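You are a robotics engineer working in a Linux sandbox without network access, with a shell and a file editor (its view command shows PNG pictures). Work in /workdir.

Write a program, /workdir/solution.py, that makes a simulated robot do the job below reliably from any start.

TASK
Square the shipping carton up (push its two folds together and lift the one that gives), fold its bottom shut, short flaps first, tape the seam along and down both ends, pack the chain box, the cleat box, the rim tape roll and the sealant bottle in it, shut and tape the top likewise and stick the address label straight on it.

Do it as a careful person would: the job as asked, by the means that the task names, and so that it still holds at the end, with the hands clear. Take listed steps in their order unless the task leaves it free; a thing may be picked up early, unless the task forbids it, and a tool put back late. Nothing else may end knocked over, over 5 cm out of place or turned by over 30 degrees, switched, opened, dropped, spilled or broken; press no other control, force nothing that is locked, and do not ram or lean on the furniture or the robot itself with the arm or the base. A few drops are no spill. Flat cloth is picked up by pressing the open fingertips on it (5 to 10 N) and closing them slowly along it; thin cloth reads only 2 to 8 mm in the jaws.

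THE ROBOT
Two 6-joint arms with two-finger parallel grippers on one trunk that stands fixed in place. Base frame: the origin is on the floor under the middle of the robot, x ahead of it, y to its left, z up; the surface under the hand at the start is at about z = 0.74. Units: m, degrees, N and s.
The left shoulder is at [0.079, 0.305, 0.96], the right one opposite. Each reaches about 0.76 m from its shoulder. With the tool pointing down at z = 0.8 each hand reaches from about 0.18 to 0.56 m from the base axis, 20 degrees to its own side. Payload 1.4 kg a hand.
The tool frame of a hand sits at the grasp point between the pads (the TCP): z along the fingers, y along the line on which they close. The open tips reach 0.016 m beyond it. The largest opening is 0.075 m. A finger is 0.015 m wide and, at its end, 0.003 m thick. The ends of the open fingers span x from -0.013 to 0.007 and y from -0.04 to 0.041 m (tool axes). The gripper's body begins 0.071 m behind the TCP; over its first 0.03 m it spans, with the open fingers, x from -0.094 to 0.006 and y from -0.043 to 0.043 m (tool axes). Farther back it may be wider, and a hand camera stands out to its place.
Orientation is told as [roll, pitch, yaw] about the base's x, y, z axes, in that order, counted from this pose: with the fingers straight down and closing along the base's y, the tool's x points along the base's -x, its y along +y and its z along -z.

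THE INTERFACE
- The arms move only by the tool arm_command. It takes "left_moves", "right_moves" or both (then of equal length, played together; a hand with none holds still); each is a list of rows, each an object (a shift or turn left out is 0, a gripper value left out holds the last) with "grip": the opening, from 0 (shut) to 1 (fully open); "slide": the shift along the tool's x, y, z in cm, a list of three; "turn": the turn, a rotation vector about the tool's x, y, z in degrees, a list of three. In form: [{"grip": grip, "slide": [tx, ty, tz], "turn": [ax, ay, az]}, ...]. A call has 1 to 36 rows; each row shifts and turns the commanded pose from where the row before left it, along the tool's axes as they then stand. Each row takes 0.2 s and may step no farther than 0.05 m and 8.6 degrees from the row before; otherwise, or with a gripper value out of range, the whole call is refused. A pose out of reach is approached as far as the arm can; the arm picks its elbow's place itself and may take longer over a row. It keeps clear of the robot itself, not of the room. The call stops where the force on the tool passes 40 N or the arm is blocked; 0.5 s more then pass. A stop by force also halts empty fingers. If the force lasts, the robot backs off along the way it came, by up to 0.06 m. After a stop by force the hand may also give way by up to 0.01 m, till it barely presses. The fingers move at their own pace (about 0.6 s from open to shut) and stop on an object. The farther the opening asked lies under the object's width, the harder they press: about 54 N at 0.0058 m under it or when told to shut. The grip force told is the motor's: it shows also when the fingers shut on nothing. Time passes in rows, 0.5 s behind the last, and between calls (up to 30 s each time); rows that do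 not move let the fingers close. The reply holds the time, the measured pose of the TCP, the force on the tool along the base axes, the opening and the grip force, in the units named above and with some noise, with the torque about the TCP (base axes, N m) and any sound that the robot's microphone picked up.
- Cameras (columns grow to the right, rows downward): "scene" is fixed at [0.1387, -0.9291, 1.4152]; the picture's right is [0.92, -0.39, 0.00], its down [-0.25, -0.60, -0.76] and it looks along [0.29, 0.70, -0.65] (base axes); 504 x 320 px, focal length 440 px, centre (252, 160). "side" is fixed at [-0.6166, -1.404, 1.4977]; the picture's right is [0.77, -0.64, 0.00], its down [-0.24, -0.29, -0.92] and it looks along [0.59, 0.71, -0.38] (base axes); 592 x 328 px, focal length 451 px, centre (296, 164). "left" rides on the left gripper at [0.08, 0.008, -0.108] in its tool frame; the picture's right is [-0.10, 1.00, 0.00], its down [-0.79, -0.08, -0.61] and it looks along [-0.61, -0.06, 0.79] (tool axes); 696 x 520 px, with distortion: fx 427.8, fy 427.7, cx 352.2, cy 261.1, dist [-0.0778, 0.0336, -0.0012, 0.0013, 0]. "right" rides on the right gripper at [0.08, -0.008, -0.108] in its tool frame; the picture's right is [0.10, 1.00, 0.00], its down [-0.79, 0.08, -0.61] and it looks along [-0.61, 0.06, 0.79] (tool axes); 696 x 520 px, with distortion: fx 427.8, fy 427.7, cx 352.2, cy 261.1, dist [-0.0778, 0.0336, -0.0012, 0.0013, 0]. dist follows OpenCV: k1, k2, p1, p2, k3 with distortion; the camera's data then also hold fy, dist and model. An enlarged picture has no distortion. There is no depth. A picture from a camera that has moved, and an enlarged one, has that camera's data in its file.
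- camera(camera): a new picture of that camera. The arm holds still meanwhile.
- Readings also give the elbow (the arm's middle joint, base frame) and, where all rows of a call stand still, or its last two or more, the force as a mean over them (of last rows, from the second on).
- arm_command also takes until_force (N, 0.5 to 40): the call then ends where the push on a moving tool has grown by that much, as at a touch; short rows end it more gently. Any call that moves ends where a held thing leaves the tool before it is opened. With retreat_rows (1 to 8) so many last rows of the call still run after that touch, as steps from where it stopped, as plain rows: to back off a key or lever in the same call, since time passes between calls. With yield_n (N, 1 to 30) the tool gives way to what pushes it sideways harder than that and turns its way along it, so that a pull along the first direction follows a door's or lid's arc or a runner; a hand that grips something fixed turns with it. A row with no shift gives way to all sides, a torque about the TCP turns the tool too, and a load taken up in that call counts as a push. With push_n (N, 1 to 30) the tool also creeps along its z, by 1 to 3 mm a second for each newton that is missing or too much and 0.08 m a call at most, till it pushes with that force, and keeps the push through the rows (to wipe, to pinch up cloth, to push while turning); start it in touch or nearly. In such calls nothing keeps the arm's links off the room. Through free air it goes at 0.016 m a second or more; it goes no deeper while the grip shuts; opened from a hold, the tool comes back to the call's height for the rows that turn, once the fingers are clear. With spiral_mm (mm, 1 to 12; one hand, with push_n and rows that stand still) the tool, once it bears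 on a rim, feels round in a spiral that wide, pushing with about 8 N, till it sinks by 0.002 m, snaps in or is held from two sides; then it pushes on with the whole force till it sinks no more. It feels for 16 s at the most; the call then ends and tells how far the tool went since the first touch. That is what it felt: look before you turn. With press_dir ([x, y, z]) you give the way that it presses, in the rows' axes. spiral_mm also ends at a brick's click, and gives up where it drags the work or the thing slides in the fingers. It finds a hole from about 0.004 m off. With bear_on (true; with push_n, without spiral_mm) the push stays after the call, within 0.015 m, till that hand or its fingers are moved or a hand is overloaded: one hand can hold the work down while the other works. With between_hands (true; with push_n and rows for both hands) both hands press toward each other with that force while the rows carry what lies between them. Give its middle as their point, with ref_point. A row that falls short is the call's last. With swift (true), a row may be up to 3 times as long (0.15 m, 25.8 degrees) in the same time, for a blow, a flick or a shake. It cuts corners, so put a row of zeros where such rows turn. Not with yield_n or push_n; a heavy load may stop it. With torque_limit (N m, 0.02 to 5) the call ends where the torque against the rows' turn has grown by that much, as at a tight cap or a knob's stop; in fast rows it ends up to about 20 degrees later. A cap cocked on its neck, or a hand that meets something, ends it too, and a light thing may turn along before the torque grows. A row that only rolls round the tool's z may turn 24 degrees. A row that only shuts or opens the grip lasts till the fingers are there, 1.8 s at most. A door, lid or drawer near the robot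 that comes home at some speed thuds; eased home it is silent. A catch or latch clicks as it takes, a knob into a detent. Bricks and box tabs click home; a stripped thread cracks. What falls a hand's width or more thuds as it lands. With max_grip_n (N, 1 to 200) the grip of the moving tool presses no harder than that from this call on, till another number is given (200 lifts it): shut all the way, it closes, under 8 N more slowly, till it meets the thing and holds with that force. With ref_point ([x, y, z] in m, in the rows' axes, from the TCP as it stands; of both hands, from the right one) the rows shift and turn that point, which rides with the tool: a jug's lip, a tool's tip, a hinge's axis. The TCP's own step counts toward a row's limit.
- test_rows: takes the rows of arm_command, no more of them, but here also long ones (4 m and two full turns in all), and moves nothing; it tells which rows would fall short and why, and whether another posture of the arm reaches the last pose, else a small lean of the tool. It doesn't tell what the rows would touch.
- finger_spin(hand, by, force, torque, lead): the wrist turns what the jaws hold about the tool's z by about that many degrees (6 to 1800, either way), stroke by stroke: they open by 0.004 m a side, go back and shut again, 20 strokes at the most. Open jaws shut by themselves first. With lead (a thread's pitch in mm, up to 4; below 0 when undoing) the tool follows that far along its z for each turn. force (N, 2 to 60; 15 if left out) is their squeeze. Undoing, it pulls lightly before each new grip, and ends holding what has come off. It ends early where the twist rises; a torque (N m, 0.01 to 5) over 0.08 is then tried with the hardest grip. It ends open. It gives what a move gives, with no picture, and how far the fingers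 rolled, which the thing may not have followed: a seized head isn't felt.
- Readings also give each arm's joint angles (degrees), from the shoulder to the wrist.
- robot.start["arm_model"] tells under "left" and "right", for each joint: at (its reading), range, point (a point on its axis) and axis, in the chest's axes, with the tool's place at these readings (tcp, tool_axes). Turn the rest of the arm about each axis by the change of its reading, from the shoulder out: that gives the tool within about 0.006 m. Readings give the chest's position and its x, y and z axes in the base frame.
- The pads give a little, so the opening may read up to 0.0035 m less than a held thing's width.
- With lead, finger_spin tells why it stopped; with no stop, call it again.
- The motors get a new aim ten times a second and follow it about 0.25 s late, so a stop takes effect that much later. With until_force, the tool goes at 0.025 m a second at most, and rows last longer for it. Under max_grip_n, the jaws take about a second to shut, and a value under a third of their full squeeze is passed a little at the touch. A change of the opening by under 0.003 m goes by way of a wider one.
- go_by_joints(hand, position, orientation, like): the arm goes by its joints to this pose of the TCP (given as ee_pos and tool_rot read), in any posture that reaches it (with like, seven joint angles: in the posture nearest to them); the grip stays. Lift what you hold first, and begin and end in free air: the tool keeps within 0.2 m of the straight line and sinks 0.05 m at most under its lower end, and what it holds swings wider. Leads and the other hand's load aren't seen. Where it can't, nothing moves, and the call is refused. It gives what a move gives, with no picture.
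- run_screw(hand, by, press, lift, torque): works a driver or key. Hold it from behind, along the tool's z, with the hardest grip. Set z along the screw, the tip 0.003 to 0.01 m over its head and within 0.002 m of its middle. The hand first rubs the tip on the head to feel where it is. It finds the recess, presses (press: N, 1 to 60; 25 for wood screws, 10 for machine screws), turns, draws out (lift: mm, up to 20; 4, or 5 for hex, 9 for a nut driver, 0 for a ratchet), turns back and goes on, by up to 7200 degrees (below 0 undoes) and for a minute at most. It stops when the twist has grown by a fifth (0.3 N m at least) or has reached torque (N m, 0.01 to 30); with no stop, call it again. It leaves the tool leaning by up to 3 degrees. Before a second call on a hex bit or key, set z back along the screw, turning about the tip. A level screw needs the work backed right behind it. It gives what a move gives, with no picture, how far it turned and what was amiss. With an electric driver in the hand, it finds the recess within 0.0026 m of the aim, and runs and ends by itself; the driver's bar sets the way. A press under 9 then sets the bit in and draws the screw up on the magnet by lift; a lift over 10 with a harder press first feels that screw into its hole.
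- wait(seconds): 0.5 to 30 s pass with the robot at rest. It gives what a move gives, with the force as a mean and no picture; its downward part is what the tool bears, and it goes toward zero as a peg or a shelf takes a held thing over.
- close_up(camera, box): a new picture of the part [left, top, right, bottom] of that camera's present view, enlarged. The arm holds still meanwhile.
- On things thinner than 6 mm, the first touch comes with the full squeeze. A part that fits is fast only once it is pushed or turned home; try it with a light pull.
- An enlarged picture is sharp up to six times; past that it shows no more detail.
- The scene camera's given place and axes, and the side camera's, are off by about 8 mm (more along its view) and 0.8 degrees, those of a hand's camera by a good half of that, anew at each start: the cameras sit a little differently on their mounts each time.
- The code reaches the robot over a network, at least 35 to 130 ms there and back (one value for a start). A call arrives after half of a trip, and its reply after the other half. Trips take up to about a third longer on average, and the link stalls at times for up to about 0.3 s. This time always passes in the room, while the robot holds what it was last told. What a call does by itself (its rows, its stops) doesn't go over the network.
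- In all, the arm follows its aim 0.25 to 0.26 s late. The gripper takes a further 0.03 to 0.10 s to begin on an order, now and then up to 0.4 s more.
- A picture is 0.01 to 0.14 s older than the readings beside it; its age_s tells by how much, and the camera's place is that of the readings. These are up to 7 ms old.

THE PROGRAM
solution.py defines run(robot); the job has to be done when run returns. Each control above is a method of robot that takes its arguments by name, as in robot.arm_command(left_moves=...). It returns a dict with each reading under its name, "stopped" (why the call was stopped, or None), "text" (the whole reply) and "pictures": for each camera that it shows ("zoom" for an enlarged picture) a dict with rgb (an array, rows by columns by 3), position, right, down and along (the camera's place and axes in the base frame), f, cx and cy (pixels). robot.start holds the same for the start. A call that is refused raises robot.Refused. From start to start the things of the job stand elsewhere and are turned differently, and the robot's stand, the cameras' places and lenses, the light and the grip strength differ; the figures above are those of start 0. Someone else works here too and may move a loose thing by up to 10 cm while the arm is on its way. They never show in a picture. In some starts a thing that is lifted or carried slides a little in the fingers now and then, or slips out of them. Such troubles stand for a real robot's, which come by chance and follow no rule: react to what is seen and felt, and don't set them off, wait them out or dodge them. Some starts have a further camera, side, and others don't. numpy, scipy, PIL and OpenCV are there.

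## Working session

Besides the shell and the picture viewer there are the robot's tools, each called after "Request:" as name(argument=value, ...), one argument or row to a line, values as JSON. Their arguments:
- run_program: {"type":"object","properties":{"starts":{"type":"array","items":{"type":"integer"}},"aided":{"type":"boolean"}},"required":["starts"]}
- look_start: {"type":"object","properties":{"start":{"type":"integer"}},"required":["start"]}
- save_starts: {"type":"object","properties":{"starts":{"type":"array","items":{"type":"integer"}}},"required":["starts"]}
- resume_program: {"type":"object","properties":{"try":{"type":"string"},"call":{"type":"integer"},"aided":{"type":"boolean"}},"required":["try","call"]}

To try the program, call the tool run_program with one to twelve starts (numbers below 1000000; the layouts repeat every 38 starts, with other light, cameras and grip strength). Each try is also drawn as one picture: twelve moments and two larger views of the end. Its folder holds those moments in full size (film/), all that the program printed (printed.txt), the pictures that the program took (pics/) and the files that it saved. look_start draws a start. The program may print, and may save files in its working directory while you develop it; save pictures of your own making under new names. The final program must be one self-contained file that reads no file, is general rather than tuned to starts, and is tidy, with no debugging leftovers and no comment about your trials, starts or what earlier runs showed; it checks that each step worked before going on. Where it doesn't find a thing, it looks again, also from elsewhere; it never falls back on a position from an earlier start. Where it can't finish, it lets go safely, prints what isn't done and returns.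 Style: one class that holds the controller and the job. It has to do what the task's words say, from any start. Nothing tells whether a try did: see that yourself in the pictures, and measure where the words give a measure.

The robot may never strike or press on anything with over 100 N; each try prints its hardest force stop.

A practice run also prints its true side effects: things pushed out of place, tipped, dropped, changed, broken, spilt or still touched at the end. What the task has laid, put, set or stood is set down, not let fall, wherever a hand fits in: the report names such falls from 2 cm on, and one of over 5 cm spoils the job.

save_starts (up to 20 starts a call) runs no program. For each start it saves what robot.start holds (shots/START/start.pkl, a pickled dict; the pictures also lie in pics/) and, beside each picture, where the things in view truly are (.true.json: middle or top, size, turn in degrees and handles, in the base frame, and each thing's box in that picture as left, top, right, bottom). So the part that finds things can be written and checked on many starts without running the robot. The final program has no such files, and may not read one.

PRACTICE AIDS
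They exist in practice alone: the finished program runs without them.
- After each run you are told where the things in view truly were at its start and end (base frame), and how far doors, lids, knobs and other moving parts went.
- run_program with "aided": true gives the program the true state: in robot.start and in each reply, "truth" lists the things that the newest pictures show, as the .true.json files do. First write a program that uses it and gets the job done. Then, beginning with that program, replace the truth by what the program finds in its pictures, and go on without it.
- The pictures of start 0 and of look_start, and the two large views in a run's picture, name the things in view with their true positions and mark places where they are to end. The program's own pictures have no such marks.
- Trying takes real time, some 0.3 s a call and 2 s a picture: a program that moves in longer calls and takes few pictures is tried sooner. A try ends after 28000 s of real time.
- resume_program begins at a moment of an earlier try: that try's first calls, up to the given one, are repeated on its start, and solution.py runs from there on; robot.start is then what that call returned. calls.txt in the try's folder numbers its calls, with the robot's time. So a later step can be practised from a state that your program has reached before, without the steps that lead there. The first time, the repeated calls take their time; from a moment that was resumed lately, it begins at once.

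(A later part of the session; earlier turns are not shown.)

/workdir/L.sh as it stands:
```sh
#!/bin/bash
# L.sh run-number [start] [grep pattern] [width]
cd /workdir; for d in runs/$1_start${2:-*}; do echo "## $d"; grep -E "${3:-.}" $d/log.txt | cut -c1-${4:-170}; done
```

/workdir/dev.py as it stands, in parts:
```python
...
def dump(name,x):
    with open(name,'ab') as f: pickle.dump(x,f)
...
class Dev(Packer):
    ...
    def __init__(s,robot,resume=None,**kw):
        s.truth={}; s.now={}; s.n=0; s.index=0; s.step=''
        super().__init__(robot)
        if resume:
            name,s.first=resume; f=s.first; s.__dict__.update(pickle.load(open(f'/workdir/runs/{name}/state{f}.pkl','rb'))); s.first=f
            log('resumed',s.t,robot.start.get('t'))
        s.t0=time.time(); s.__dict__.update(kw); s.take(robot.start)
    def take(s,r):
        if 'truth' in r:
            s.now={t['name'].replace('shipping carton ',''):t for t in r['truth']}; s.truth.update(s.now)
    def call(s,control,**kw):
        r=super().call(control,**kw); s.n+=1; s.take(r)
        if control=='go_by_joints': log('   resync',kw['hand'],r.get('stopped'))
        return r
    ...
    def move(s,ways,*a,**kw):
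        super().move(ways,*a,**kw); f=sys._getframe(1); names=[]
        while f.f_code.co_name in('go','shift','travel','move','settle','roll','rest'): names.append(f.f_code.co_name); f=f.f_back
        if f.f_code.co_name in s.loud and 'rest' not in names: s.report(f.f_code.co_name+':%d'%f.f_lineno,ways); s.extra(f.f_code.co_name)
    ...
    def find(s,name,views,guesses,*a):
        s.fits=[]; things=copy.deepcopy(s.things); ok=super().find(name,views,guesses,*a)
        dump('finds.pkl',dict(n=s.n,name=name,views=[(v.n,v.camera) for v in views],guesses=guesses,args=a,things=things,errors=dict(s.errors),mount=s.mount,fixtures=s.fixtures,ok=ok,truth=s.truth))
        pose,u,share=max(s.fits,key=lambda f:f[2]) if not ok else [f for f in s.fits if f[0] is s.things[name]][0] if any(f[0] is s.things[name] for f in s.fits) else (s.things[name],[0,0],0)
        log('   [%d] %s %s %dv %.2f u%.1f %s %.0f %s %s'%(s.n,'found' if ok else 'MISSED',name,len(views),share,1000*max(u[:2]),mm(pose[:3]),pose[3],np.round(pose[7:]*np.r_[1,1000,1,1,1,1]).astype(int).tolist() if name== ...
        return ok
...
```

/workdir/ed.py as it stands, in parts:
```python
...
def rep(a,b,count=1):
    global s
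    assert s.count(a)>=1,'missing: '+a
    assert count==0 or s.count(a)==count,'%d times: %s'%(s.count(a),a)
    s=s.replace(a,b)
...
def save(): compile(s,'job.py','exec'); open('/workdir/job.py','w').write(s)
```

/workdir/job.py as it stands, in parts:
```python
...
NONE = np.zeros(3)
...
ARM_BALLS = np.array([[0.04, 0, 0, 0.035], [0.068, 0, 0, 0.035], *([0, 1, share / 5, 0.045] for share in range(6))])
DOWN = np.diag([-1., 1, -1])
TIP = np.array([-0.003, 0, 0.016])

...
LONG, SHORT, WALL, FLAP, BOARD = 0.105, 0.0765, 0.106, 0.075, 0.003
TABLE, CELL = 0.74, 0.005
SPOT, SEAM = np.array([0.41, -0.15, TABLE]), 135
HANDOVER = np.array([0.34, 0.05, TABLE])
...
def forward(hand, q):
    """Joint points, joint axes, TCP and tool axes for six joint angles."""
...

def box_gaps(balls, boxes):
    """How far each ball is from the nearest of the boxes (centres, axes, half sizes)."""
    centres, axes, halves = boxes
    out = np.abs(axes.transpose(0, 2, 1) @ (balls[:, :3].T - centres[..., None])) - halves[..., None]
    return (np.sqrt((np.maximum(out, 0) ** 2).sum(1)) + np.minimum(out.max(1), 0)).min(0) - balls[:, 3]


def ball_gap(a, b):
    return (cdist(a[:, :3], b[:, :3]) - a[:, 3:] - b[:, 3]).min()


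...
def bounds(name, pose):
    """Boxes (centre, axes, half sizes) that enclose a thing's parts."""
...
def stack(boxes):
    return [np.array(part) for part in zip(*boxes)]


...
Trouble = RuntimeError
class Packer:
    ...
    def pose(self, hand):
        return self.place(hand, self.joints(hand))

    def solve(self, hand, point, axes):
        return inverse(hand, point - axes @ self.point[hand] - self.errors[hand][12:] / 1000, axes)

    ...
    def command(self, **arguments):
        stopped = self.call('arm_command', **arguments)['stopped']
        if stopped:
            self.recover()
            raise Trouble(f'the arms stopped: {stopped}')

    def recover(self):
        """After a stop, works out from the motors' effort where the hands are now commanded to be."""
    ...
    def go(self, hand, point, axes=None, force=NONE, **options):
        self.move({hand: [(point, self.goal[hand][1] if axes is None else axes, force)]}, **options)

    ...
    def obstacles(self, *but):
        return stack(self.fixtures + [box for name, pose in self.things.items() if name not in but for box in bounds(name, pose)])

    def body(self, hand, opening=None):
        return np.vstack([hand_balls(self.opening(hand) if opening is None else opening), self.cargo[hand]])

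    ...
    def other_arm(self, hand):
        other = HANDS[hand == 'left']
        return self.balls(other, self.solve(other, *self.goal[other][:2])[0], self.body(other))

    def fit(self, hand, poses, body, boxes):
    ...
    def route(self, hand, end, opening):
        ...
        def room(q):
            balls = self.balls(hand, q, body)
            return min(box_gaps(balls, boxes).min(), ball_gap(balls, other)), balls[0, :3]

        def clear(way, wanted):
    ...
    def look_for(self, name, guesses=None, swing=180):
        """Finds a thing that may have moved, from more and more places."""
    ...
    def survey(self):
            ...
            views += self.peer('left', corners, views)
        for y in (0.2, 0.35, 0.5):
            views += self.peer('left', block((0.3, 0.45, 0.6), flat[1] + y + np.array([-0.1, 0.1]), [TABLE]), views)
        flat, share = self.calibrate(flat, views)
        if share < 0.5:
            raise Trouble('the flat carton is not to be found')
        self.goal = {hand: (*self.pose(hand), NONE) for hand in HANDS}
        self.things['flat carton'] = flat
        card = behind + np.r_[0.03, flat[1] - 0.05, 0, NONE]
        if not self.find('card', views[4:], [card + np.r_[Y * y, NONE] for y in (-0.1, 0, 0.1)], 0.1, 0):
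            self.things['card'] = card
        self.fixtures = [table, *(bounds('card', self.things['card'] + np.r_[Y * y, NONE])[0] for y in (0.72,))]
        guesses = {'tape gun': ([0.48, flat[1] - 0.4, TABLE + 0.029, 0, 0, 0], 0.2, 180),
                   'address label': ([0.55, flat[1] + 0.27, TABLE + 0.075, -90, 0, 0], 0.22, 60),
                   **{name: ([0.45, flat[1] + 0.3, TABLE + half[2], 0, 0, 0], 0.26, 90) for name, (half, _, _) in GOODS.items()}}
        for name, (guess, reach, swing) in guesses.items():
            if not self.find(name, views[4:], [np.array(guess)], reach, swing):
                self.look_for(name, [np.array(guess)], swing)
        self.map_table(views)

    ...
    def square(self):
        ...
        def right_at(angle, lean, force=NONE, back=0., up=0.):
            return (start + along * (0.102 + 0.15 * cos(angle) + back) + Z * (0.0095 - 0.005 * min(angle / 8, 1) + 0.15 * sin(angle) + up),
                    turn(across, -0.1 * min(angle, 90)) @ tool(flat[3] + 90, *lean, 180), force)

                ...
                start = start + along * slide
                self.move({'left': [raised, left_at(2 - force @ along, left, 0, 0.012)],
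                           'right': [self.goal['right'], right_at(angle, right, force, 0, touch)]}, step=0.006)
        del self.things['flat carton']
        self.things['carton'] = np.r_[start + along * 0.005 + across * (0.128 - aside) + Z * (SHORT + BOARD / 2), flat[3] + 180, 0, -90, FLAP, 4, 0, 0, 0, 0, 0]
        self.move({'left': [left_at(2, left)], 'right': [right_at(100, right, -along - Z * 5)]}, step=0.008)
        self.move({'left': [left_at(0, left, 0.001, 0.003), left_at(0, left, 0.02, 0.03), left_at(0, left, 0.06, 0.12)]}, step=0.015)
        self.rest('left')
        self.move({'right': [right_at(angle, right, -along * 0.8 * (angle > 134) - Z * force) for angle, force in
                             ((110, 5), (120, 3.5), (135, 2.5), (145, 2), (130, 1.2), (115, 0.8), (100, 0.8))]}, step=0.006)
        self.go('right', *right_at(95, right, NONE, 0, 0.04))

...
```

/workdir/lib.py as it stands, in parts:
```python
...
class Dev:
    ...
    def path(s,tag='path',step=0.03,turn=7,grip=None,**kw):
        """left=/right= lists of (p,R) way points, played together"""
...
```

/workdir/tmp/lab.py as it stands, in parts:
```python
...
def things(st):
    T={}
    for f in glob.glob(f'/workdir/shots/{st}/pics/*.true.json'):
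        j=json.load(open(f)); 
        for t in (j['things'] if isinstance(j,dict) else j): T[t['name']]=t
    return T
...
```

View /workdir/tmp/m.png

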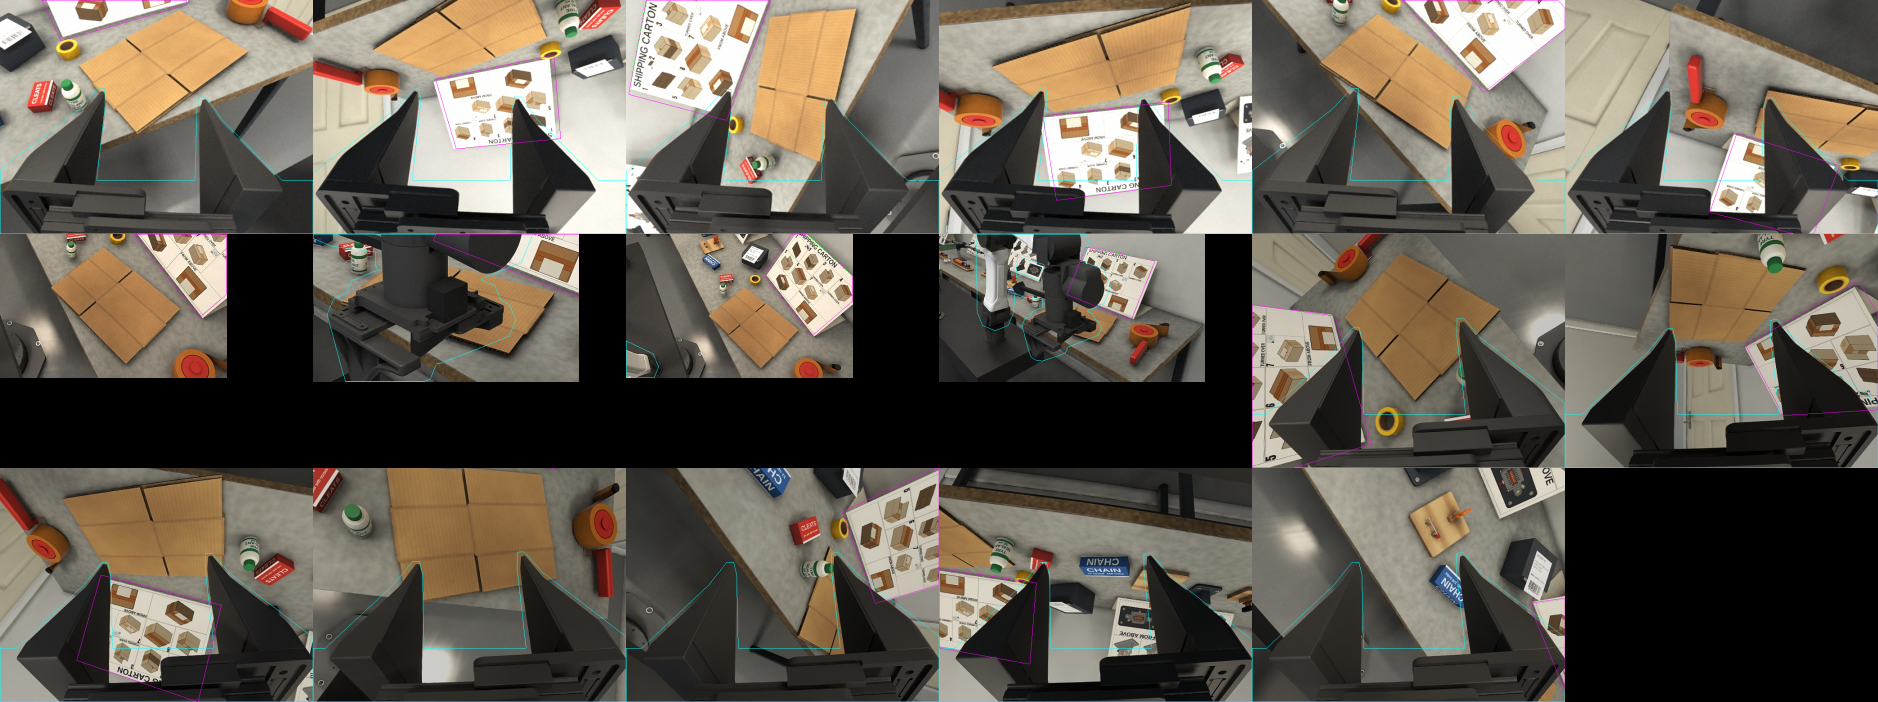

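```bash
cd /workdir && cat ed.py && cat > tmp/e1.py <<'E'
from ed import *
rep("""DOWN = np.diag([-1., 1, -1])
""","""# The plate that carries the arms, and the mast on it: centre, axes, half sizes.
TRUNK = [(np.array([0.04, 0, 0.8]), np.eye(3), np.array([0.125, 0.45, 0.065])), (np.array([-0.05, 0, 1.3]), np.eye(3), np.array([0.04, 0.04, 0.5]))]
DOWN = np.diag([-1., 1, -1])
""")
rep("""def box_gaps(balls, boxes):""","""def pillar(hand, q):
    \"\"\"The balls of an arm's base and upper arm.\"\"\"
    points = forward(hand, q)[0]
    return np.insert(np.vstack([points[0] - Z * 0.06, np.linspace(points[1], points[2], 7)]), 3, 0.045, axis=1)


def box_gaps(balls, boxes):""")
rep("""        return stack(self.fixtures + [box""","""        return stack(self.fixtures + TRUNK + [box""")
rep("""        return self.balls(other, self.solve(other, *self.goal[other][:2])[0], self.body(other))
""","""        q = self.solve(other, *self.goal[other][:2])[0]
        return np.vstack([self.balls(other, q, self.body(other)), pillar(other, q)])

    def room(self, hand, q, body, boxes, other):
        \"\"\"How far the arm keeps from the boxes, from the other arm and from itself.\"\"\"
        balls = self.balls(hand, q, body)
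        return min(box_gaps(balls, boxes).min(), ball_gap(balls, other), ball_gap(balls[:len(body) + 3], pillar(hand, q)))
""")
rep("""            balls = self.balls(hand, q, body)
            return min(box_gaps(balls, boxes).min(), ball_gap(balls, other)), balls[0, :3]
""","""            return self.room(hand, q, body, boxes, other), forward(hand, q)[2]
""")
rep("""            balls = self.balls(hand, q, body)
            if worth > best[1] and min(box_gaps(balls, boxes).min(), ball_gap(balls, other) - 0.02) > 0.035:
""","""            if worth > best[1] and self.room(hand, q, body, boxes, other) > 0.045:
""")
rep("""        stopped = self.call('arm_command', **arguments)['stopped']
        if stopped:
            self.recover()
            raise Trouble(f'the arms stopped: {stopped}')
""","""        reply = self.call('arm_command', **arguments)
        if reply['stopped'] or 'out of reach' in reply['text']:
            self.recover()
            raise Trouble(f'the arms stopped: {reply["stopped"] or "out of reach"}')
""")
rep("""        card = behind + np.r_[0.03, flat[1] - 0.05, 0, NONE]
        if not self.find('card', views[4:], [card + np.r_[Y * y, NONE] for y in (-0.1, 0, 0.1)], 0.1, 0):
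            self.things['card'] = card
        self.fixtures = [table, *(bounds('card', self.things['card'] + np.r_[Y * y, NONE])[0] for y in (0.72,))]
""","""        cards, self.fixtures = [behind + np.r_[0.03, flat[1] + y, 0, NONE] for y in (-0.05, -0.15, 0.05)], [table]
        if not self.find('card', views[4:], cards, 0.1, 0):
            self.look_for('card', cards, 0)
        self.fixtures += bounds('card', self.things['card'] + np.r_[Y * CARD_SPACING, NONE])
""")
rep("""TABLE, CELL = 0.74, 0.005
""","""TABLE, CELL, CARD_SPACING = 0.74, 0.005, 0.72
""")
rep("""        self.move({'right': [right_at(angle, right, -along * 0.8 * (angle > 134) - Z * force) for angle, force in
                             ((110, 5), (120, 3.5), (135, 2.5), (145, 2), (130, 1.2), (115, 0.8), (100, 0.8))]}, step=0.006)
""","""        self.move({'right': [right_at(110, right, -Z * 5), right_at(120, right, -Z * 4), right_at(135, right, -along - Z * 3)]}, step=0.006)
        for angle in (145, 153, 160):
            self.go('right', *right_at(angle, right, -along - Z * 2.5), step=0.006)
            if self.pose('right')[0][2] < right_at(132, right)[0][2]:
                break
        self.call('wait', seconds=4)
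        self.move({'right': [right_at(130, right, -Z * 1.2), right_at(100, right, -Z * 0.8)]}, step=0.006)
""")
save()
E
cp tmp/e1.py e1.py && python3 e1.py && rm e1.py
python3 - <<'E'
s=open('/workdir/dev.py').read()
s=s.replace("s.t0=time.time(); s.__dict__.update(kw); s.take(robot.start)","s.t0=time.time(); s.__dict__.update(kw); s.take(robot.start); pickle.dump(robot.start,open('start.pkl','wb'))")
open('/workdir/dev.py','w').write(s)
E
cat solution.py; cat tmp/dry.py | head -60
```

```text
"""edit helper: from ed import *; rep(a,b); save()"""
s=open('/workdir/job.py').read()
def rep(a,b,count=1):
    global s
    assert s.count(a)>=1,'missing: '+a
    assert count==0 or s.count(a)==count,'%d times: %s'%(s.count(a),a)
    s=s.replace(a,b)
def between(a,b):
    i=s.index(a); return s[i:s.index(b,i)]
def swap(a,b,new): rep(between(a,b),new)
def save(): compile(s,'job.py','exec'); open('/workdir/job.py','w').write(s)
import sys; sys.path.insert(0,'/workdir')
from dev import *
def run(robot):
    Dev(robot,last=3,tries=2,loud=('square',)).run()
from off import *
import job,traceback
SC=pickle.load(open('tmp/scene.pkl','rb'))
def shift_of(st):
    g=SC[st]['gun']; d=np.round((g[:2]-[.505,-.58])/.05)*.05
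    return np.r_[{16:(0,0),24:(-.05,-.05)}.get(st,d),0]
class Dry(Packer):
    def __init__(s,st):
        S=pickle.load(open(f'shots/{st}/start.pkl','rb')); s.st=st
        super().__init__(SimpleNamespace(start=S,Refused=ValueError)); s.reading=dict(S); s.notes={}; s.title=''; s.carries=[]; s.rows=0; s.wid=None
        s.lenses={c:s.view_of(c,S['pictures'][c]) for c in HANDS}
    def call(s,control,**kw):
        s.heard+='rip snap'
        for h in HANDS:
            p,R=s.goal[h][:2]; s.reading[h+'_ee_pos']=p-R@s.point[h]; s.reading[h+'_tool_rot']=Rotation.from_matrix(R@DOWN).as_euler('xyz',degrees=True)
            for r in kw.get(h+'_moves',[]):
                if 'grip' in r: s.reading[h+'_grip_width']=max(r['grip']*.075,s.wid or 0); assert 0<=r['grip']<=1,r
        s.rows+=max(len(kw.get(h+'_moves',[])) for h in HANDS)+2.5
        s.reading['stopped']=None; return s.reading
    def grip(s,h,o,**kw):
        f=sys._getframe(1); s.wid={'carry':lambda:2*f.f_locals['half'][1],'take_gun':lambda:.021}.get(f.f_code.co_name,lambda:0)()
        super().grip(h,o,**kw); s.wid=None
    def note(s,k,v,lim):
        if v<lim and v<s.notes.get((s.title,k),99): s.notes[s.title,k]=v
    def aim(s,h,p,R,F):
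        q,m=s.solve(h,p,R); s.note(h[0]+"J%d"%(1+np.minimum(q-LOW,HIGH-q).argmin()),m,2)
        L,b=s.levers(h,q); s.note(h[0]+'trail',-np.abs(np.degrees((L@F+b)/STIFFNESS)).max(),-13.5)
        balls=s.balls(h,q,s.body(h))
        for k,pose in s.things.items():
            if 'carton' in k or k==s.target: continue
            s.note(h[0]+'-'+k.split()[-1 if 'tape' in k else 0],box_gaps(balls,stack(bounds(k,pose))).min()*1000,2)
        return super().aim(h,p,R,F)
    target=None
    def picture(s,h): return SimpleNamespace(camera=h,joints=s.joints(h))
    def overviews(s,p): return []
    def find(s,name,views,guesses,*a):
        s.things[name]=guesses[0].copy(); s.target=name
        if name=='carton':
            for k,pose in s.things.items():
                if k!='carton':
                    cs=solids('carton',guesses[0])[0]; cs=np.vstack([cs,(cs[:,None]+cs[None]).reshape(-1,3)/2])
                    s.note('carton-'+k,box_gaps(np.insert(cs,3,0,axis=1),stack(bounds(k,pose))).min()*1000,12)
        return True
    def check_unmoved(s,n): pass
    def put_gun_back(s): s.target='tape gun'; super().put_gun_back()
    def carry(s,h,name,o,take,put,over,fall):
        s.target=name; s.carries.append(h[0]+name[:2]+('' if over>.1 else '(%.2f,%.2f)'%tuple(put[0][:2]))); super().carry(h,name,o,take,put,over,fall)
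    def survey(s):
        T=things(s.st); d=shift_of(s.st); c=T['shipping carton']
        s.things={'flat carton':np.r_[c['centre'][:2],TABLE,c['yaw'],0,0],'card':np.r_[d+[.6825,-.24,TABLE],0,-60,0],'tape gun':np.r_[d+[.509,-.576,.769],10,0,0]}
        for k in (*GOODS,'address label'): s.things[k]=np.r_[T[k]['centre'],T[k]['yaw'],0,0]
        s.fixtures+=bounds('card',s.things['card']+np.r_[Y*.72,NONE]); s.front=.25+d[0]
        cells=block(np.arange(0,1,CELL),np.arange(-.8,.8,CELL),[TABLE]).reshape(200,-1,3)-d
        bad=((abs(cells[...,0]-.5)<.055)&(abs(cells[...,1]-.345)<.065))|((cells[...,1]>.43)&(cells[...,0]>.42))
        s.bare=cv2.distanceTransform((~bad).astype(np.uint8),cv2.DIST_L2,5)*CELL
        f=s.things['flat carton']; u,v=heading(f[3]),heading(f[3]+90); gaps=[]
        for th in (90,135):
            pts=np.array([f[:3]-u*.105+v*b+(u*cos(th)+Z*sin(th))*a for a in np.linspace(0,.15,16) for b in np.linspace(-.128,.128,15)])
            gaps.append(box_gaps(np.insert(pts,3,0,axis=1),stack(bounds('address label',s.things['address label']))).min()*1000)
        s.note('overhang(%d)'%gaps[0],gaps[1],8)
```

```bash
cd /workdir && cat > solution.py <<'E'
import sys; sys.path.insert(0,'/workdir')
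from dev import *
def run(robot):
    Dev(robot,tries=2,loud=('square','stand_up','lay_down','tape','hold_down','carry','label','take_gun','put_gun_back')).run()
E
sed -i "s/s.reading\['stopped'\]=None; return/s.reading['stopped']=None; s.reading['text']=''; return/" tmp/dry.py; timeout 200 ./py tmp/dry.py 12 2>&1 | tail -20 | cut -c1-600
```

```text
12 36s cpu 1153s sim lcl(0.24,0.00) rse(0.24,-0.34) lch(0.33,0.08) rch rcl lri(0.33,0.04) rri rse | stcu:rtrail -17; sioih:rJ4 0; ftsbf:rJ4 1; ptsb:rJ4 1
```

Request:
run_program(
  starts=[37,12,9,29,0,23],
  aided=true,
)

```text
start 37: the program ran to its end; ended at 331 s after 154 calls; force stops 0; side effects: none; picture: runs/065_start37/film.png
truly, at the start (base frame, m): shipping carton middle [0.515, -0.165, 0.742], turned -90.0 degrees; chain box middle [0.539, 0.225, 0.754], turned -13.0 degrees; shipping carton inside top [0.468, -0.165, 0.818], turned -90.0 degrees; cleat box middle [0.376, 0.013, 0.753], turned -174.0 degrees; rim tape roll middle [0.598, -0.029, 0.753], turned -8.0 degrees; sealant bottle middle [0.329, 0.147, 0.777], turned -115.0 degrees; address label middle [0.59, 0.11, 0.815], turned -90.0 degrees; shipping carton front bottom flap middle [0.424, -0.165, 0.742], turned to 0.0 degrees (shut 90.0, open 0.0); shipping carton left bottom flap middle [0.428, -0.135, 0.748], turned to 0.0 degrees (shut 90.0, open 0.0); shipping carton back bottom flap middle [0.424, -0.315, 0.751], turned to 0.0 degrees (shut 90.0, open 0.0); shipping carton right bottom flap middle [0.428, -0.345, 0.744], turned to -0.0 degrees (shut 90.0, open 0.0); shipping carton left wall middle [0.515, -0.135, 0.748], turned to 2.0 degrees (shut 90.0, open 0.0); shipping carton back wall middle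 [0.515, -0.315, 0.751], turned to 178.0 degrees (shut 90.0, open 0.0); shipping carton right wall middle [0.515, -0.345, 0.744], turned to 2.0 degrees (shut 90.0, open 0.0); pad pin middle [0.465, 0.348, 0.766], turned 14.0 degrees; shipping carton left top flap middle [0.602, -0.135, 0.748], turned to 0.0 degrees (shut 90.0, open 0.0)
truly, at the end (base frame, m): shipping carton middle [0.518, -0.137, 0.742], turned -85.0 degrees; chain box middle [0.539, 0.225, 0.754], turned -13.0 degrees; shipping carton inside top [0.471, -0.141, 0.818], turned -85.0 degrees; cleat box middle [0.473, 0.08, 0.753], turned 60.0 degrees; rim tape roll middle [0.41, 0.198, 0.753], turned -22.0 degrees; sealant bottle middle [0.329, 0.147, 0.777], turned -115.0 degrees; address label middle [0.59, 0.11, 0.815], turned -90.0 degrees
truly, parts that move: shipping carton front bottom flap turns from 90 (shut) to 0 (open) degrees: 0 at the start, 0 to 0.4 on the way, 0.4 at the end; shipping carton left bottom flap turns from 90 (shut) to 0 (open) degrees: 0 at the start, -0.6 to 0.2 on the way, -0 at the end; shipping carton back bottom flap turns from 90 (shut) to 0 (open) degrees: 0 at the start, -0.8 to 0.1 on the way, 0.1 at the end; shipping carton right bottom flap turns from 90 (shut) to 0 (open) degrees: -0 at the start, -0.6 to 0.9 on the way, 0.3 at the end; shipping carton left wall turns from 90 (shut) to 0 (open) degrees: 2 at the start, 2 to 2.1 on the way, 2 at the end; shipping carton back wall turns from 90 (shut) to 0 (open) degrees: 178 at the start, 178 to 178 on the way, 178 at the end; shipping carton right wall turns from 90 (shut) to 0 (open) degrees: 2 at the start, 2 to 2.1 on the way, 2 at the end; shipping carton left top flap turns from 90 (shut) to 0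 (open) degrees: 0 at the start, -0.5 to 0 on the way, -0.5 at the end

start 12: the program ran to its end; ended at 283 s after 108 calls; force stops 0; side effects: none; picture: runs/065_start12/film.png
truly, at the start (base frame, m): shipping carton middle [0.417, -0.301, 0.742], turned -84.0 degrees; chain box middle [0.334, 0.182, 0.754], turned 92.0 degrees; shipping carton inside top [0.37, -0.306, 0.818], turned -84.0 degrees; cleat box middle [0.397, -0.022, 0.753], turned 18.0 degrees; rim tape roll middle [0.539, -0.018, 0.753], turned 39.0 degrees; sealant bottle middle [0.406, -0.135, 0.777], turned -2.0 degrees; address label middle [0.478, 0.15, 0.815], turned -118.0 degrees; pad pin middle [0.415, 0.298, 0.766], turned 14.0 degrees; shipping carton left bottom flap middle [0.326, -0.281, 0.748], turned to 0.0 degrees (shut 90.0, open 0.0); transport wedge middle [0.485, 0.294, 0.779], turned -90.0 degrees; shipping carton front bottom flap middle [0.326, -0.311, 0.742], turned to 0.0 degrees (shut 90.0, open 0.0); pin board middle [0.45, 0.295, 0.754], turned -90.0 degrees; shipping carton left wall middle [0.413, -0.271, 0.748], turned to 2.0 degrees (shut 90.0, open 0.0); pad board middle [0.45, 0.565, 0.752], turned -90.0 degrees; shipping carton back bottom flap middle [0.342, -0.46, 0.751], turned to 0.0 degrees (shut 90.0, open 0.0); shipping carton left top flap middle [0.5, -0.262, 0.748], turned to 0.0 degrees (shut 90.0, open 0.0)
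truly, at the end (base frame, m): chain box middle [0.334, 0.182, 0.754], turned 92.0 degrees; shipping carton inside top [0.37, -0.306, 0.818], turned -84.0 degrees; cleat box middle [0.397, -0.022, 0.753], turned 18.0 degrees; rim tape roll middle [0.539, -0.018, 0.753], turned 39.0 degrees; sealant bottle middle [0.406, -0.135, 0.777], turned -2.0 degrees; address label middle [0.478, 0.15, 0.815], turned -118.0 degrees
truly, parts that move: shipping carton left bottom flap turns from 90 (shut) to 0 (open) degrees: 0 at the start, 0 to 0 on the way, 0 at the end; shipping carton front bottom flap turns from 90 (shut) to 0 (open) degrees: 0 at the start, 0 to 0 on the way, 0 at the end; shipping carton left wall turns from 90 (shut) to 0 (open) degrees: 2 at the start, 2 to 2 on the way, 2 at the end; shipping carton back bottom flap turns from 90 (shut) to 0 (open) degrees: 0 at the start, 0 to 0 on the way, 0 at the end; shipping carton left top flap turns from 90 (shut) to 0 (open) degrees: 0 at the start, 0 to 0 on the way, 0 at the end; shipping carton front top flap turns from 90 (shut) to 0 (open) degrees: 0 at the start, 0 to 0 on the way, 0 at the end; shipping carton back wall turns from 90 (shut) to 0 (open) degrees: 178 at the start, 178 to 178 on the way, 178 at the end; shipping carton right bottom flap turns from 90 (shut) to 0 (open) degrees: -0 at the start, -0 to -0 on the way, -0 at the end

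start 9: the program ran to its end; ended at 322 s after 120 calls; force stops 0; side effects: none; picture: runs/065_start9/film.png
truly, at the start (base frame, m): shipping carton middle [0.48, -0.177, 0.742], turned -104.0 degrees; chain box middle [0.375, 0.105, 0.754], turned 80.0 degrees; shipping carton inside top [0.434, -0.166, 0.818], turned -104.0 degrees; cleat box middle [0.484, 0.169, 0.753], turned -144.0 degrees; rim tape roll middle [0.448, -0.016, 0.753], turned 89.0 degrees; sealant bottle middle [0.326, -0.065, 0.777], turned 171.0 degrees; address label middle [0.541, 0.026, 0.815], turned -76.0 degrees; shipping carton back bottom flap middle [0.354, -0.3, 0.751], turned to 0.0 degrees (shut 90.0, open 0.0); shipping carton front bottom flap middle [0.391, -0.155, 0.742], turned to 0.0 degrees (shut 90.0, open 0.0); shipping carton left bottom flap middle [0.403, -0.126, 0.748], turned to 0.0 degrees (shut 90.0, open 0.0); shipping carton right bottom flap middle [0.35, -0.33, 0.744], turned to -0.0 degrees (shut 90.0, open 0.0); shipping carton back wall middle [0.442, -0.322, 0.751], turned to 178.0 degrees (shut 90.0, open 0.0); shipping carton left wall middle [0.487, -0.148, 0.748], turned to 2.0 degrees (shut 90.0, open 0.0); shipping carton right wall middle [0.435, -0.352, 0.744], turned to 2.0 degrees (shut 90.0, open 0.0); pad pin middle [0.465, 0.298, 0.766], turned 14.0 degrees; shipping carton back top flap middle [0.531, -0.345, 0.751], turned to 0.0 degrees (shut 90.0, open 0.0)
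truly, at the end (base frame, m): chain box middle [0.375, 0.105, 0.754], turned 80.0 degrees; shipping carton inside top [0.434, -0.166, 0.818], turned -104.0 degrees; cleat box middle [0.484, 0.169, 0.753], turned -144.0 degrees; rim tape roll middle [0.448, -0.016, 0.753], turned 89.0 degrees; sealant bottle middle [0.326, -0.065, 0.777], turned 171.0 degrees; address label middle [0.541, 0.026, 0.815], turned -76.0 degrees
truly, parts that move: shipping carton back bottom flap turns from 90 (shut) to 0 (open) degrees: 0 at the start, 0 to 0 on the way, 0 at the end; shipping carton front bottom flap turns from 90 (shut) to 0 (open) degrees: 0 at the start, 0 to 0 on the way, 0 at the end; shipping carton left bottom flap turns from 90 (shut) to 0 (open) degrees: 0 at the start, 0 to 0 on the way, 0 at the end; shipping carton right bottom flap turns from 90 (shut) to 0 (open) degrees: -0 at the start, -0 to -0 on the way, -0 at the end; shipping carton back wall turns from 90 (shut) to 0 (open) degrees: 178 at the start, 178 to 178 on the way, 178 at the end; shipping carton left wall turns from 90 (shut) to 0 (open) degrees: 2 at the start, 2 to 2 on the way, 2 at the end; shipping carton right wall turns from 90 (shut) to 0 (open) degrees: 2 at the start, 2 to 2 on the way, 2 at the end; shipping carton back top flap turns from 90 (shut) to 0 (open) degrees: 0 at the start, 0 to 0 on the way, 0 at the end

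start 29: the program ran to its end; ended at 298 s after 110 calls; force stops 0; side effects: none; picture: runs/065_start29/film.png
truly, at the start (base frame, m): shipping carton middle [0.492, -0.177, 0.742], turned -74.0 degrees; chain box middle [0.492, 0.205, 0.754], turned 108.0 degrees; shipping carton inside top [0.447, -0.19, 0.818], turned -74.0 degrees; cleat box middle [0.515, 0.052, 0.753], turned -18.0 degrees; rim tape roll middle [0.652, -0.03, 0.753], turned -148.0 degrees; sealant bottle middle [0.466, -0.021, 0.777], turned 73.0 degrees; address label middle [0.705, 0.097, 0.815], turned -58.0 degrees; shipping carton left bottom flap middle [0.4, -0.172, 0.748], turned to 0.0 degrees (shut 90.0, open 0.0); shipping carton front bottom flap middle [0.405, -0.202, 0.742], turned to 0.0 degrees (shut 90.0, open 0.0); shipping carton left wall middle [0.484, -0.148, 0.748], turned to 2.0 degrees (shut 90.0, open 0.0); pad pin middle [0.515, 0.349, 0.766], turned 14.0 degrees; shipping carton back bottom flap middle [0.447, -0.346, 0.751], turned to 0.0 degrees (shut 90.0, open 0.0); shipping carton left top flap middle [0.568, -0.123, 0.748], turned to 0.0 degrees (shut 90.0, open 0.0); pin board middle [0.55, 0.345, 0.754], turned -90.0 degrees; shipping carton front top flap middle [0.58, -0.151, 0.742], turned to 0.0 degrees (shut 90.0, open 0.0); transport wedge middle [0.585, 0.344, 0.779], turned -90.0 degrees
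truly, at the end (base frame, m): chain box middle [0.492, 0.205, 0.754], turned 108.0 degrees; shipping carton inside top [0.447, -0.19, 0.818], turned -74.0 degrees; cleat box middle [0.515, 0.052, 0.753], turned -18.0 degrees; rim tape roll middle [0.652, -0.03, 0.753], turned -148.0 degrees; sealant bottle middle [0.466, -0.021, 0.777], turned 73.0 degrees; address label middle [0.705, 0.097, 0.815], turned -58.0 degrees
truly, parts that move: shipping carton left bottom flap turns from 90 (shut) to 0 (open) degrees: 0 at the start, 0 to 0 on the way, 0 at the end; shipping carton front bottom flap turns from 90 (shut) to 0 (open) degrees: 0 at the start, 0 to 0 on the way, 0 at the end; shipping carton left wall turns from 90 (shut) to 0 (open) degrees: 2 at the start, 2 to 2 on the way, 2 at the end; shipping carton back bottom flap turns from 90 (shut) to 0 (open) degrees: 0 at the start, 0 to 0 on the way, 0 at the end; shipping carton left top flap turns from 90 (shut) to 0 (open) degrees: 0 at the start, 0 to 0 on the way, 0 at the end; shipping carton front top flap turns from 90 (shut) to 0 (open) degrees: 0 at the start, 0 to 0 on the way, 0 at the end; shipping carton right bottom flap turns from 90 (shut) to 0 (open) degrees: -0 at the start, -0 to -0 on the way, -0 at the end; shipping carton back wall turns from 90 (shut) to 0 (open) degrees: 178 at the start, 178 to 178 on the way, 178 at the end

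start 0: the program ran to its end; ended at 272 s after 117 calls; force stops 0; side effects: none; picture: runs/065_start0/film.png
truly, at the start (base frame, m): shipping carton middle [0.452, -0.319, 0.742], turned -104.0 degrees; chain box middle [0.338, 0.083, 0.754], turned 1.0 degrees; shipping carton inside top [0.406, -0.308, 0.818], turned -104.0 degrees; cleat box middle [0.307, -0.014, 0.753], turned 8.0 degrees; rim tape roll middle [0.496, -0.105, 0.753], turned -106.0 degrees; sealant bottle middle [0.311, -0.169, 0.777], turned 27.0 degrees; address label middle [0.527, 0.068, 0.815], turned -111.0 degrees; shipping carton front bottom flap middle [0.363, -0.297, 0.742], turned to 0.0 degrees (shut 90.0, open 0.0); shipping carton left bottom flap middle [0.374, -0.269, 0.748], turned to 0.0 degrees (shut 90.0, open 0.0); shipping carton back bottom flap middle [0.328, -0.443, 0.751], turned to 0.0 degrees (shut 90.0, open 0.0); pad pin middle [0.415, 0.249, 0.766], turned 14.0 degrees; shipping carton right bottom flap middle [0.325, -0.473, 0.744], turned to -0.0 degrees (shut 90.0, open 0.0); shipping carton left wall middle [0.459, -0.289, 0.748], turned to 2.0 degrees (shut 90.0, open 0.0); shipping carton back wall middle [0.417, -0.464, 0.751], turned to 178.0 degrees (shut 90.0, open 0.0); pin board middle [0.45, 0.245, 0.754], turned -90.0 degrees; pad board middle [0.45, 0.515, 0.752], turned -90.0 degrees
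truly, at the end (base frame, m): chain box middle [0.308, 0.158, 0.754], turned 0.0 degrees; shipping carton inside top [0.406, -0.308, 0.818], turned -104.0 degrees; cleat box middle [0.287, 0.037, 0.753], turned -150.0 degrees; rim tape roll middle [0.496, -0.105, 0.753], turned -106.0 degrees; sealant bottle middle [0.311, -0.169, 0.777], turned 27.0 degrees; address label middle [0.527, 0.068, 0.815], turned -111.0 degrees; shipping carton right bottom flap middle [0.325, -0.473, 0.744], turned to -0.0 degrees (shut 90.0, open 0.0); shipping carton back bottom flap middle [0.328, -0.443, 0.751], turned to 0.0 degrees (shut 90.0, open 0.0); shipping carton right wall middle [0.41, -0.494, 0.744], turned to 2.0 degrees (shut 90.0, open 0.0)
truly, parts that move: shipping carton front bottom flap turns from 90 (shut) to 0 (open) degrees: 0 at the start, 0 to 0 on the way, 0 at the end; shipping carton left bottom flap turns from 90 (shut) to 0 (open) degrees: 0 at the start, 0 to 0 on the way, 0 at the end; shipping carton back bottom flap turns from 90 (shut) to 0 (open) degrees: 0 at the start, 0 to 0 on the way, 0 at the end; shipping carton right bottom flap turns from 90 (shut) to 0 (open) degrees: -0 at the start, -0 to -0 on the way, -0 at the end; shipping carton left wall turns from 90 (shut) to 0 (open) degrees: 2 at the start, 2 to 2 on the way, 2 at the end; shipping carton back wall turns from 90 (shut) to 0 (open) degrees: 178 at the start, 178 to 178 on the way, 178 at the end; shipping carton right wall turns from 90 (shut) to 0 (open) degrees: 2 at the start, 2 to 2 on the way, 2 at the end; shipping carton left top flap turns from 90 (shut) to 0 (open) degrees: 0 at the start, 0 to 0 on the way, 0 at the end

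start 23: the program ran to its end; ended at 408 s after 148 calls; force stops 0; side effects: none; picture: runs/065_start23/film.png
truly, at the start (base frame, m): shipping carton middle [0.465, -0.115, 0.742], turned -90.0 degrees; chain box middle [0.407, 0.277, 0.754], turned 17.0 degrees; shipping carton inside top [0.418, -0.115, 0.818], turned -90.0 degrees; cleat box middle [0.291, 0.105, 0.753], turned 88.0 degrees; rim tape roll middle [0.548, 0.022, 0.753], turned -80.0 degrees; sealant bottle middle [0.297, -0.045, 0.777], turned -79.0 degrees; address label middle [0.54, 0.16, 0.815], turned -90.0 degrees; shipping carton left bottom flap middle [0.378, -0.085, 0.748], turned to 0.0 degrees (shut 90.0, open 0.0); shipping carton front bottom flap middle [0.374, -0.115, 0.742], turned to 0.0 degrees (shut 90.0, open 0.0); pad pin middle [0.415, 0.399, 0.766], turned 14.0 degrees; shipping carton back bottom flap middle [0.374, -0.265, 0.751], turned to 0.0 degrees (shut 90.0, open 0.0); shipping carton left wall middle [0.465, -0.085, 0.748], turned to 2.0 degrees (shut 90.0, open 0.0); transport wedge middle [0.485, 0.394, 0.779], turned -90.0 degrees; pin board middle [0.45, 0.395, 0.754], turned -90.0 degrees; shipping carton back wall middle [0.465, -0.265, 0.751], turned to 178.0 degrees (shut 90.0, open 0.0); shipping carton right wall middle [0.465, -0.295, 0.744], turned to 2.0 degrees (shut 90.0, open 0.0)
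truly, at the end (base frame, m): shipping carton middle [0.465, -0.115, 0.742], turned -90.0 degrees; chain box middle [0.407, 0.277, 0.754], turned 17.0 degrees; shipping carton inside top [0.418, -0.115, 0.818], turned -90.0 degrees; cleat box middle [0.291, 0.105, 0.753], turned 88.0 degrees; rim tape roll middle [0.548, 0.022, 0.753], turned -80.0 degrees; sealant bottle middle [0.396, 0.166, 0.777], turned -49.0 degrees; address label middle [0.54, 0.16, 0.815], turned -90.0 degrees
truly, parts that move: shipping carton left bottom flap turns from 90 (shut) to 0 (open) degrees: 0 at the start, 0 to 0 on the way, 0 at the end; shipping carton front bottom flap turns from 90 (shut) to 0 (open) degrees: 0 at the start, 0 to 0 on the way, 0 at the end; shipping carton back bottom flap turns from 90 (shut) to 0 (open) degrees: 0 at the start, 0 to 0 on the way, 0 at the end; shipping carton left wall turns from 90 (shut) to 0 (open) degrees: 2 at the start, 2 to 2 on the way, 2 at the end; shipping carton back wall turns from 90 (shut) to 0 (open) degrees: 178 at the start, 178 to 178 on the way, 178 at the end; shipping carton right wall turns from 90 (shut) to 0 (open) degrees: 2 at the start, 2 to 2 on the way, 2 at the end; shipping carton left top flap turns from 90 (shut) to 0 (open) degrees: 0 at the start, 0 to 0 on the way, 0 at the end; shipping carton front top flap turns from 90 (shut) to 0 (open) degrees: 0 at the start, 0 to 0 on the way, 0 at the end
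```

```bash
cd /workdir; ./L.sh 065 '*' 'TROUBLE|Trying|MISSED|calib|front|==|finished|resync|Error|LET_GO' 190
```

```text
## runs/065_start0
== 0 look over the table [call 0, t 0, real 0, cpu 1]
   calib 0.83 err [-7, 4, -2] 0.7 [0.6, 1.0, -0.4, -0.5, 2.0, 2.4, -7.8, 0.9, 5.6] [-0.9, -0.0, 0.3, 0.9, -3.4, -4.0, 0.7, 1.5, -1.4]
   [34] MISSED address label 17v 0.22 u2.0 [548, -54, 815] -90  err [21, -122, 0] 21.3
   front 0.245
== 1 make room [call 38, t 112, real 112, cpu 24]
   [42] MISSED chain box 3v 0.49 u0.5 [331, 85, 756] 1  err [-7, 2, 2] 0.5
   [44] MISSED chain box 4v 0.47 u0.4 [330, 85, 755] -179  err [-8, 2, 1] -0.0
   [48] MISSED chain box 7v 0.52 u0.4 [330, 89, 755] -180  err [-8, 6, 1] -0.6
   [50] MISSED chain box 8v 0.52 u0.3 [331, 90, 755] -179  err [-7, 7, 1] 0.2
   !! TROUBLE ['clear:1204', 'look_for:829']
Trying to make room: the chain box is not to be found
   !! TROUBLE ['clear:1205', 'set_aside:1189']
Trying to make room: there is no free place for the rim tape roll
finished t 272 real 263 cpu 42
## runs/065_start12
== 0 look over the table [call 0, t 0, real 0, cpu 1]
   calib 0.79 err [-7, -2, -2] -0.5 [-0.3, 0.5, -1.0, -3.9, -3.1, -0.6, -16.5, 1.5, -5.1] [-0.2, 0.2, 1.1, 1.8, 0.1, 0.6, 10.3, 0.3, 0.3]
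   [34] MISSED address label 17v 0.17 u1.3 [643, -231, 815] -36  err [165, -381, 0] 82.3
   [39] MISSED address label 3v 0.16 u2.9 [551, -38, 815] -94  err [73, -188, 0] 23.9
   [41] MISSED address label 4v 0.18 u2.3 [548, -39, 815] -93  err [70, -189, 0] 25.3
   [45] MISSED address label 7v 0.16 u1.3 [646, -70, 815] -136  err [168, -220, 0] -18.4
   [47] MISSED address label 8v 0.14 u1.9 [656, -80, 815] -136  err [178, -230, 0] -18.0
   !! TROUBLE ['survey:908', 'look_for:829']
Trying to look over the table: the address label is not to be found
   calib 0.81 err [-4, -7, -2] -0.8 [-0.5, 1.6, 0.7, -7.1, -4.4, -0.4, -9.7, 3.8, 9.2] [0.0, -0.6, -0.3, -0.4, 2.0, 0.7, 1.5, 2.4, 8.5]
   [88] MISSED card 17v 0.49 u0.4 [615, -262, 743] -2  
   [94] MISSED card 3v 0.42 u1.5 [587, -247, 740] -0  
   [96] MISSED card 4v 0.42 u1.5 [587, -247, 740] -0  
   [101] MISSED card 7v 0.35 u1.2 [586, -247, 739] -0  
   [103] MISSED card 8v 0.33 u1.3 [587, -247, 739] -0  
   !! TROUBLE ['survey:901', 'look_for:829']
Trying to look over the table: the card is not to be found
   !! LET_GO the arms stopped: out of reach ['let_go:1388', 'shift:498', 'go:494', 'move:473', 'command:479']
finished t 282 real 265 cpu 37
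## runs/065_start23
== 0 look over the table [call 0, t 0, real 0, cpu 1]
   calib 0.86 err [-7, -4, -2] -0.4 [0.4, -0.5, 0.2, -0.7, -0.2, 4.6, -5.9, 1.3, -6.0] [-0.3, 0.5, -0.2, 1.7, -0.5, -2.1, 3.3, -1.1, -0.2]
   [37] MISSED chain box 17v 0.48 u0.5 [398, 276, 753] 18  err [-9, -1, -1] 0.7
   [41] MISSED chain box 3v 0.41 u0.6 [400, 274, 754] 12  err [-7, -3, 0] -4.7
   [43] MISSED chain box 4v 0.50 u0.4 [399, 277, 753] 16  err [-8, 0, -1] -0.7
   [47] MISSED chain box 7v 0.40 u0.4 [400, 273, 754] 19  err [-7, -4, 0] 1.7
   [49] MISSED chain box 8v 0.51 u0.4 [399, 276, 752] 17  err [-8, -1, -2] 0.2
   !! TROUBLE ['survey:908', 'look_for:829']
Trying to look over the table: the chain box is not to be found
   calib 0.89 err [-13, -5, -2] -0.6 [0.6, -0.0, -0.3, -0.5, -0.7, 4.7, -7.2, 2.4, -5.7] [0.1, -0.4, -0.2, -0.5, 0.7, -1.3, 5.0, -1.0, 7.6]
   [90] MISSED card 17v 0.23 u1.3 [601, -190, 740] -5  
   front 0.235
== 1 make room [call 95, t 274, real 249, cpu 44]
   [126] MISSED rim tape roll 1v 0.16 u2.8 [550, 15, 753] 0  err [2, -7, 0] 0.0
   !! TROUBLE ['clear:1205', 'set_aside:1190', 'carry:1141', 'glance:835']
Trying to make room: the rim tape roll is not where it was
   [141] MISSED rim tape roll 1v 0.15 u2.6 [550, 15, 753] 0  err [2, -7, 0] 0.0
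   !! TROUBLE ['clear:1205', 'set_aside:1190', 'carry:1141', 'glance:835']
Trying to make room: the rim tape roll is not where it was
finished t 408 real 335 cpu 52
## runs/065_start29
== 0 look over the table [call 0, t 0, real 0, cpu 0]
   calib 0.86 err [1, -5, -2] 0.2 [-0.3, 1.0, -0.3, 1.9, -1.7, 4.0, 11.9, 4.4, -0.5] [0.2, 0.4, 2.2, -5.4, 0.4, 2.2, -10.2, -4.8, 13.0]
   [34] MISSED sealant bottle 17v 0.54 u0.3 [468, -26, 775] 0  err [2, -5, -2] 0.0
   [39] MISSED sealant bottle 3v 0.00 u20.0 [450, 118, 777] 0  err [-16, 139, 0] 0.0
   [41] MISSED sealant bottle 4v 0.44 u0.7 [469, -23, 775] 0  err [3, -2, -2] 0.0
   [45] MISSED sealant bottle 7v 0.50 u0.5 [469, -23, 775] 0  err [3, -2, -2] 0.0
   [47] MISSED sealant bottle 8v 0.54 u0.4 [469, -23, 775] 0  err [3, -2, -2] 0.0
   !! TROUBLE ['survey:908', 'look_for:829']
Trying to look over the table: the sealant bottle is not to be found
   calib 0.78 err [2, -5, -2] -0.1 [-0.4, -0.4, 0.1, 2.7, -0.8, 2.9, 2.0, 0.8, 2.3] [-0.1, -0.3, -0.0, -1.1, -0.2, 3.0, -0.1, -2.5, 0.2]
   [89] MISSED tape gun 17v 0.42 u0.7 [562, -578, 769] 11  err [3, -2, 0] 1.4
   [94] MISSED tape gun 3v 0.37 u0.8 [563, -578, 768] 11  err [4, -2, -1] 1.2
   [96] MISSED tape gun 4v 0.37 u0.8 [563, -578, 768] 11  err [4, -2, -1] 1.2
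   [100] MISSED tape gun 7v 0.50 u0.6 [563, -577, 766] 11  err [4, -1, -3] 1.3
   [103] MISSED tape gun 8v 0.50 u0.6 [563, -577, 766] 11  err [4, -1, -3] 1.3
   !! TROUBLE ['survey:908', 'look_for:829']
Trying to look over the table: the tape gun is not to be found
finished t 298 real 281 cpu 39
## runs/065_start37
== 0 look over the table [call 0, t 0, real 0, cpu 1]
   calib 0.86 err [-15, -1, -2] -0.2 [0.6, 0.9, 0.2, 2.3, 1.3, -4.1, 1.2, 1.0, 2.6] [0.4, 0.2, 0.3, 2.4, 1.3, 0.1, -0.0, -0.7, -2.6]
   [36] MISSED chain box 17v 0.48 u0.5 [526, 227, 752] -12  err [-13, 2, -2] 0.7
   [41] MISSED cleat box 17v 0.55 u0.2 [361, 11, 753] 6  err [-15, -2, 0] 0.3
   front 0.285
== 1 make room [call 45, t 121, real 110, cpu 22]
== 2 square the carton up [call 96, t 221, real 195, cpu 29]
   !! TROUBLE ['square:973']
Trying to square the carton up: the carton does not open
   !! TROUBLE ['square:967']
Trying to square the carton up: a fingertip has slipped over its fold
finished t 331 real 287 cpu 34
## runs/065_start9
== 0 look over the table [call 0, t 0, real 0, cpu 1]
   calib 0.88 err [2, 2, -2] -0.5 [-0.4, 0.7, 0.8, -1.1, -0.9, -2.5, 4.4, 3.3, 5.6] [0.2, -0.2, 0.3, -4.0, 0.6, -1.0, -11.5, 2.3, 0.4]
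   [34] MISSED card 17v 0.11 u1.0 [658, -220, 740] -3  
   [39] MISSED card 3v 0.25 u1.1 [622, -288, 740] -4  
   [41] MISSED card 4v 0.12 u1.2 [617, -285, 740] -1  
   [45] MISSED card 7v 0.15 u0.7 [627, -274, 737] -1  
   [47] MISSED card 8v 0.14 u0.7 [626, -273, 737] -1  
   !! TROUBLE ['survey:901', 'look_for:829']
Trying to look over the table: the card is not to be found
   calib 0.86 err [-6, -6, -2] -0.2 [-0.0, 1.5, 0.3, -1.5, -0.8, -1.5, -1.8, 9.6, 6.0] [-0.0, 0.4, 0.3, -0.6, -2.7, -1.2, -1.1, 2.1, -9.3]
   [88] MISSED card 17v 0.12 u0.8 [623, -277, 740] 1  
   [94] MISSED card 3v 0.18 u1.2 [606, -293, 740] -1  
   [97] MISSED card 4v 0.18 u1.2 [606, -293, 740] -1  
   [101] MISSED tape gun 17v 0.53 u0.8 [510, -633, 768] 13  err [1, -7, -1] 3.0
   [105] MISSED tape gun 3v 0.54 u0.5 [505, -633, 767] 13  err [-4, -7, -2] 2.6
   [107] MISSED tape gun 4v 0.54 u0.5 [505, -633, 767] 13  err [-4, -7, -2] 2.6
   [111] MISSED tape gun 7v 0.54 u0.4 [506, -633, 767] 12  err [-3, -7, -2] 2.4
   [114] MISSED tape gun 8v 0.54 u0.4 [506, -633, 767] 12  err [-3, -7, -2] 2.4
   !! TROUBLE ['survey:908', 'look_for:829']
Trying to look over the table: the tape gun is not to be found
finished t 322 real 293 cpu 40
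```

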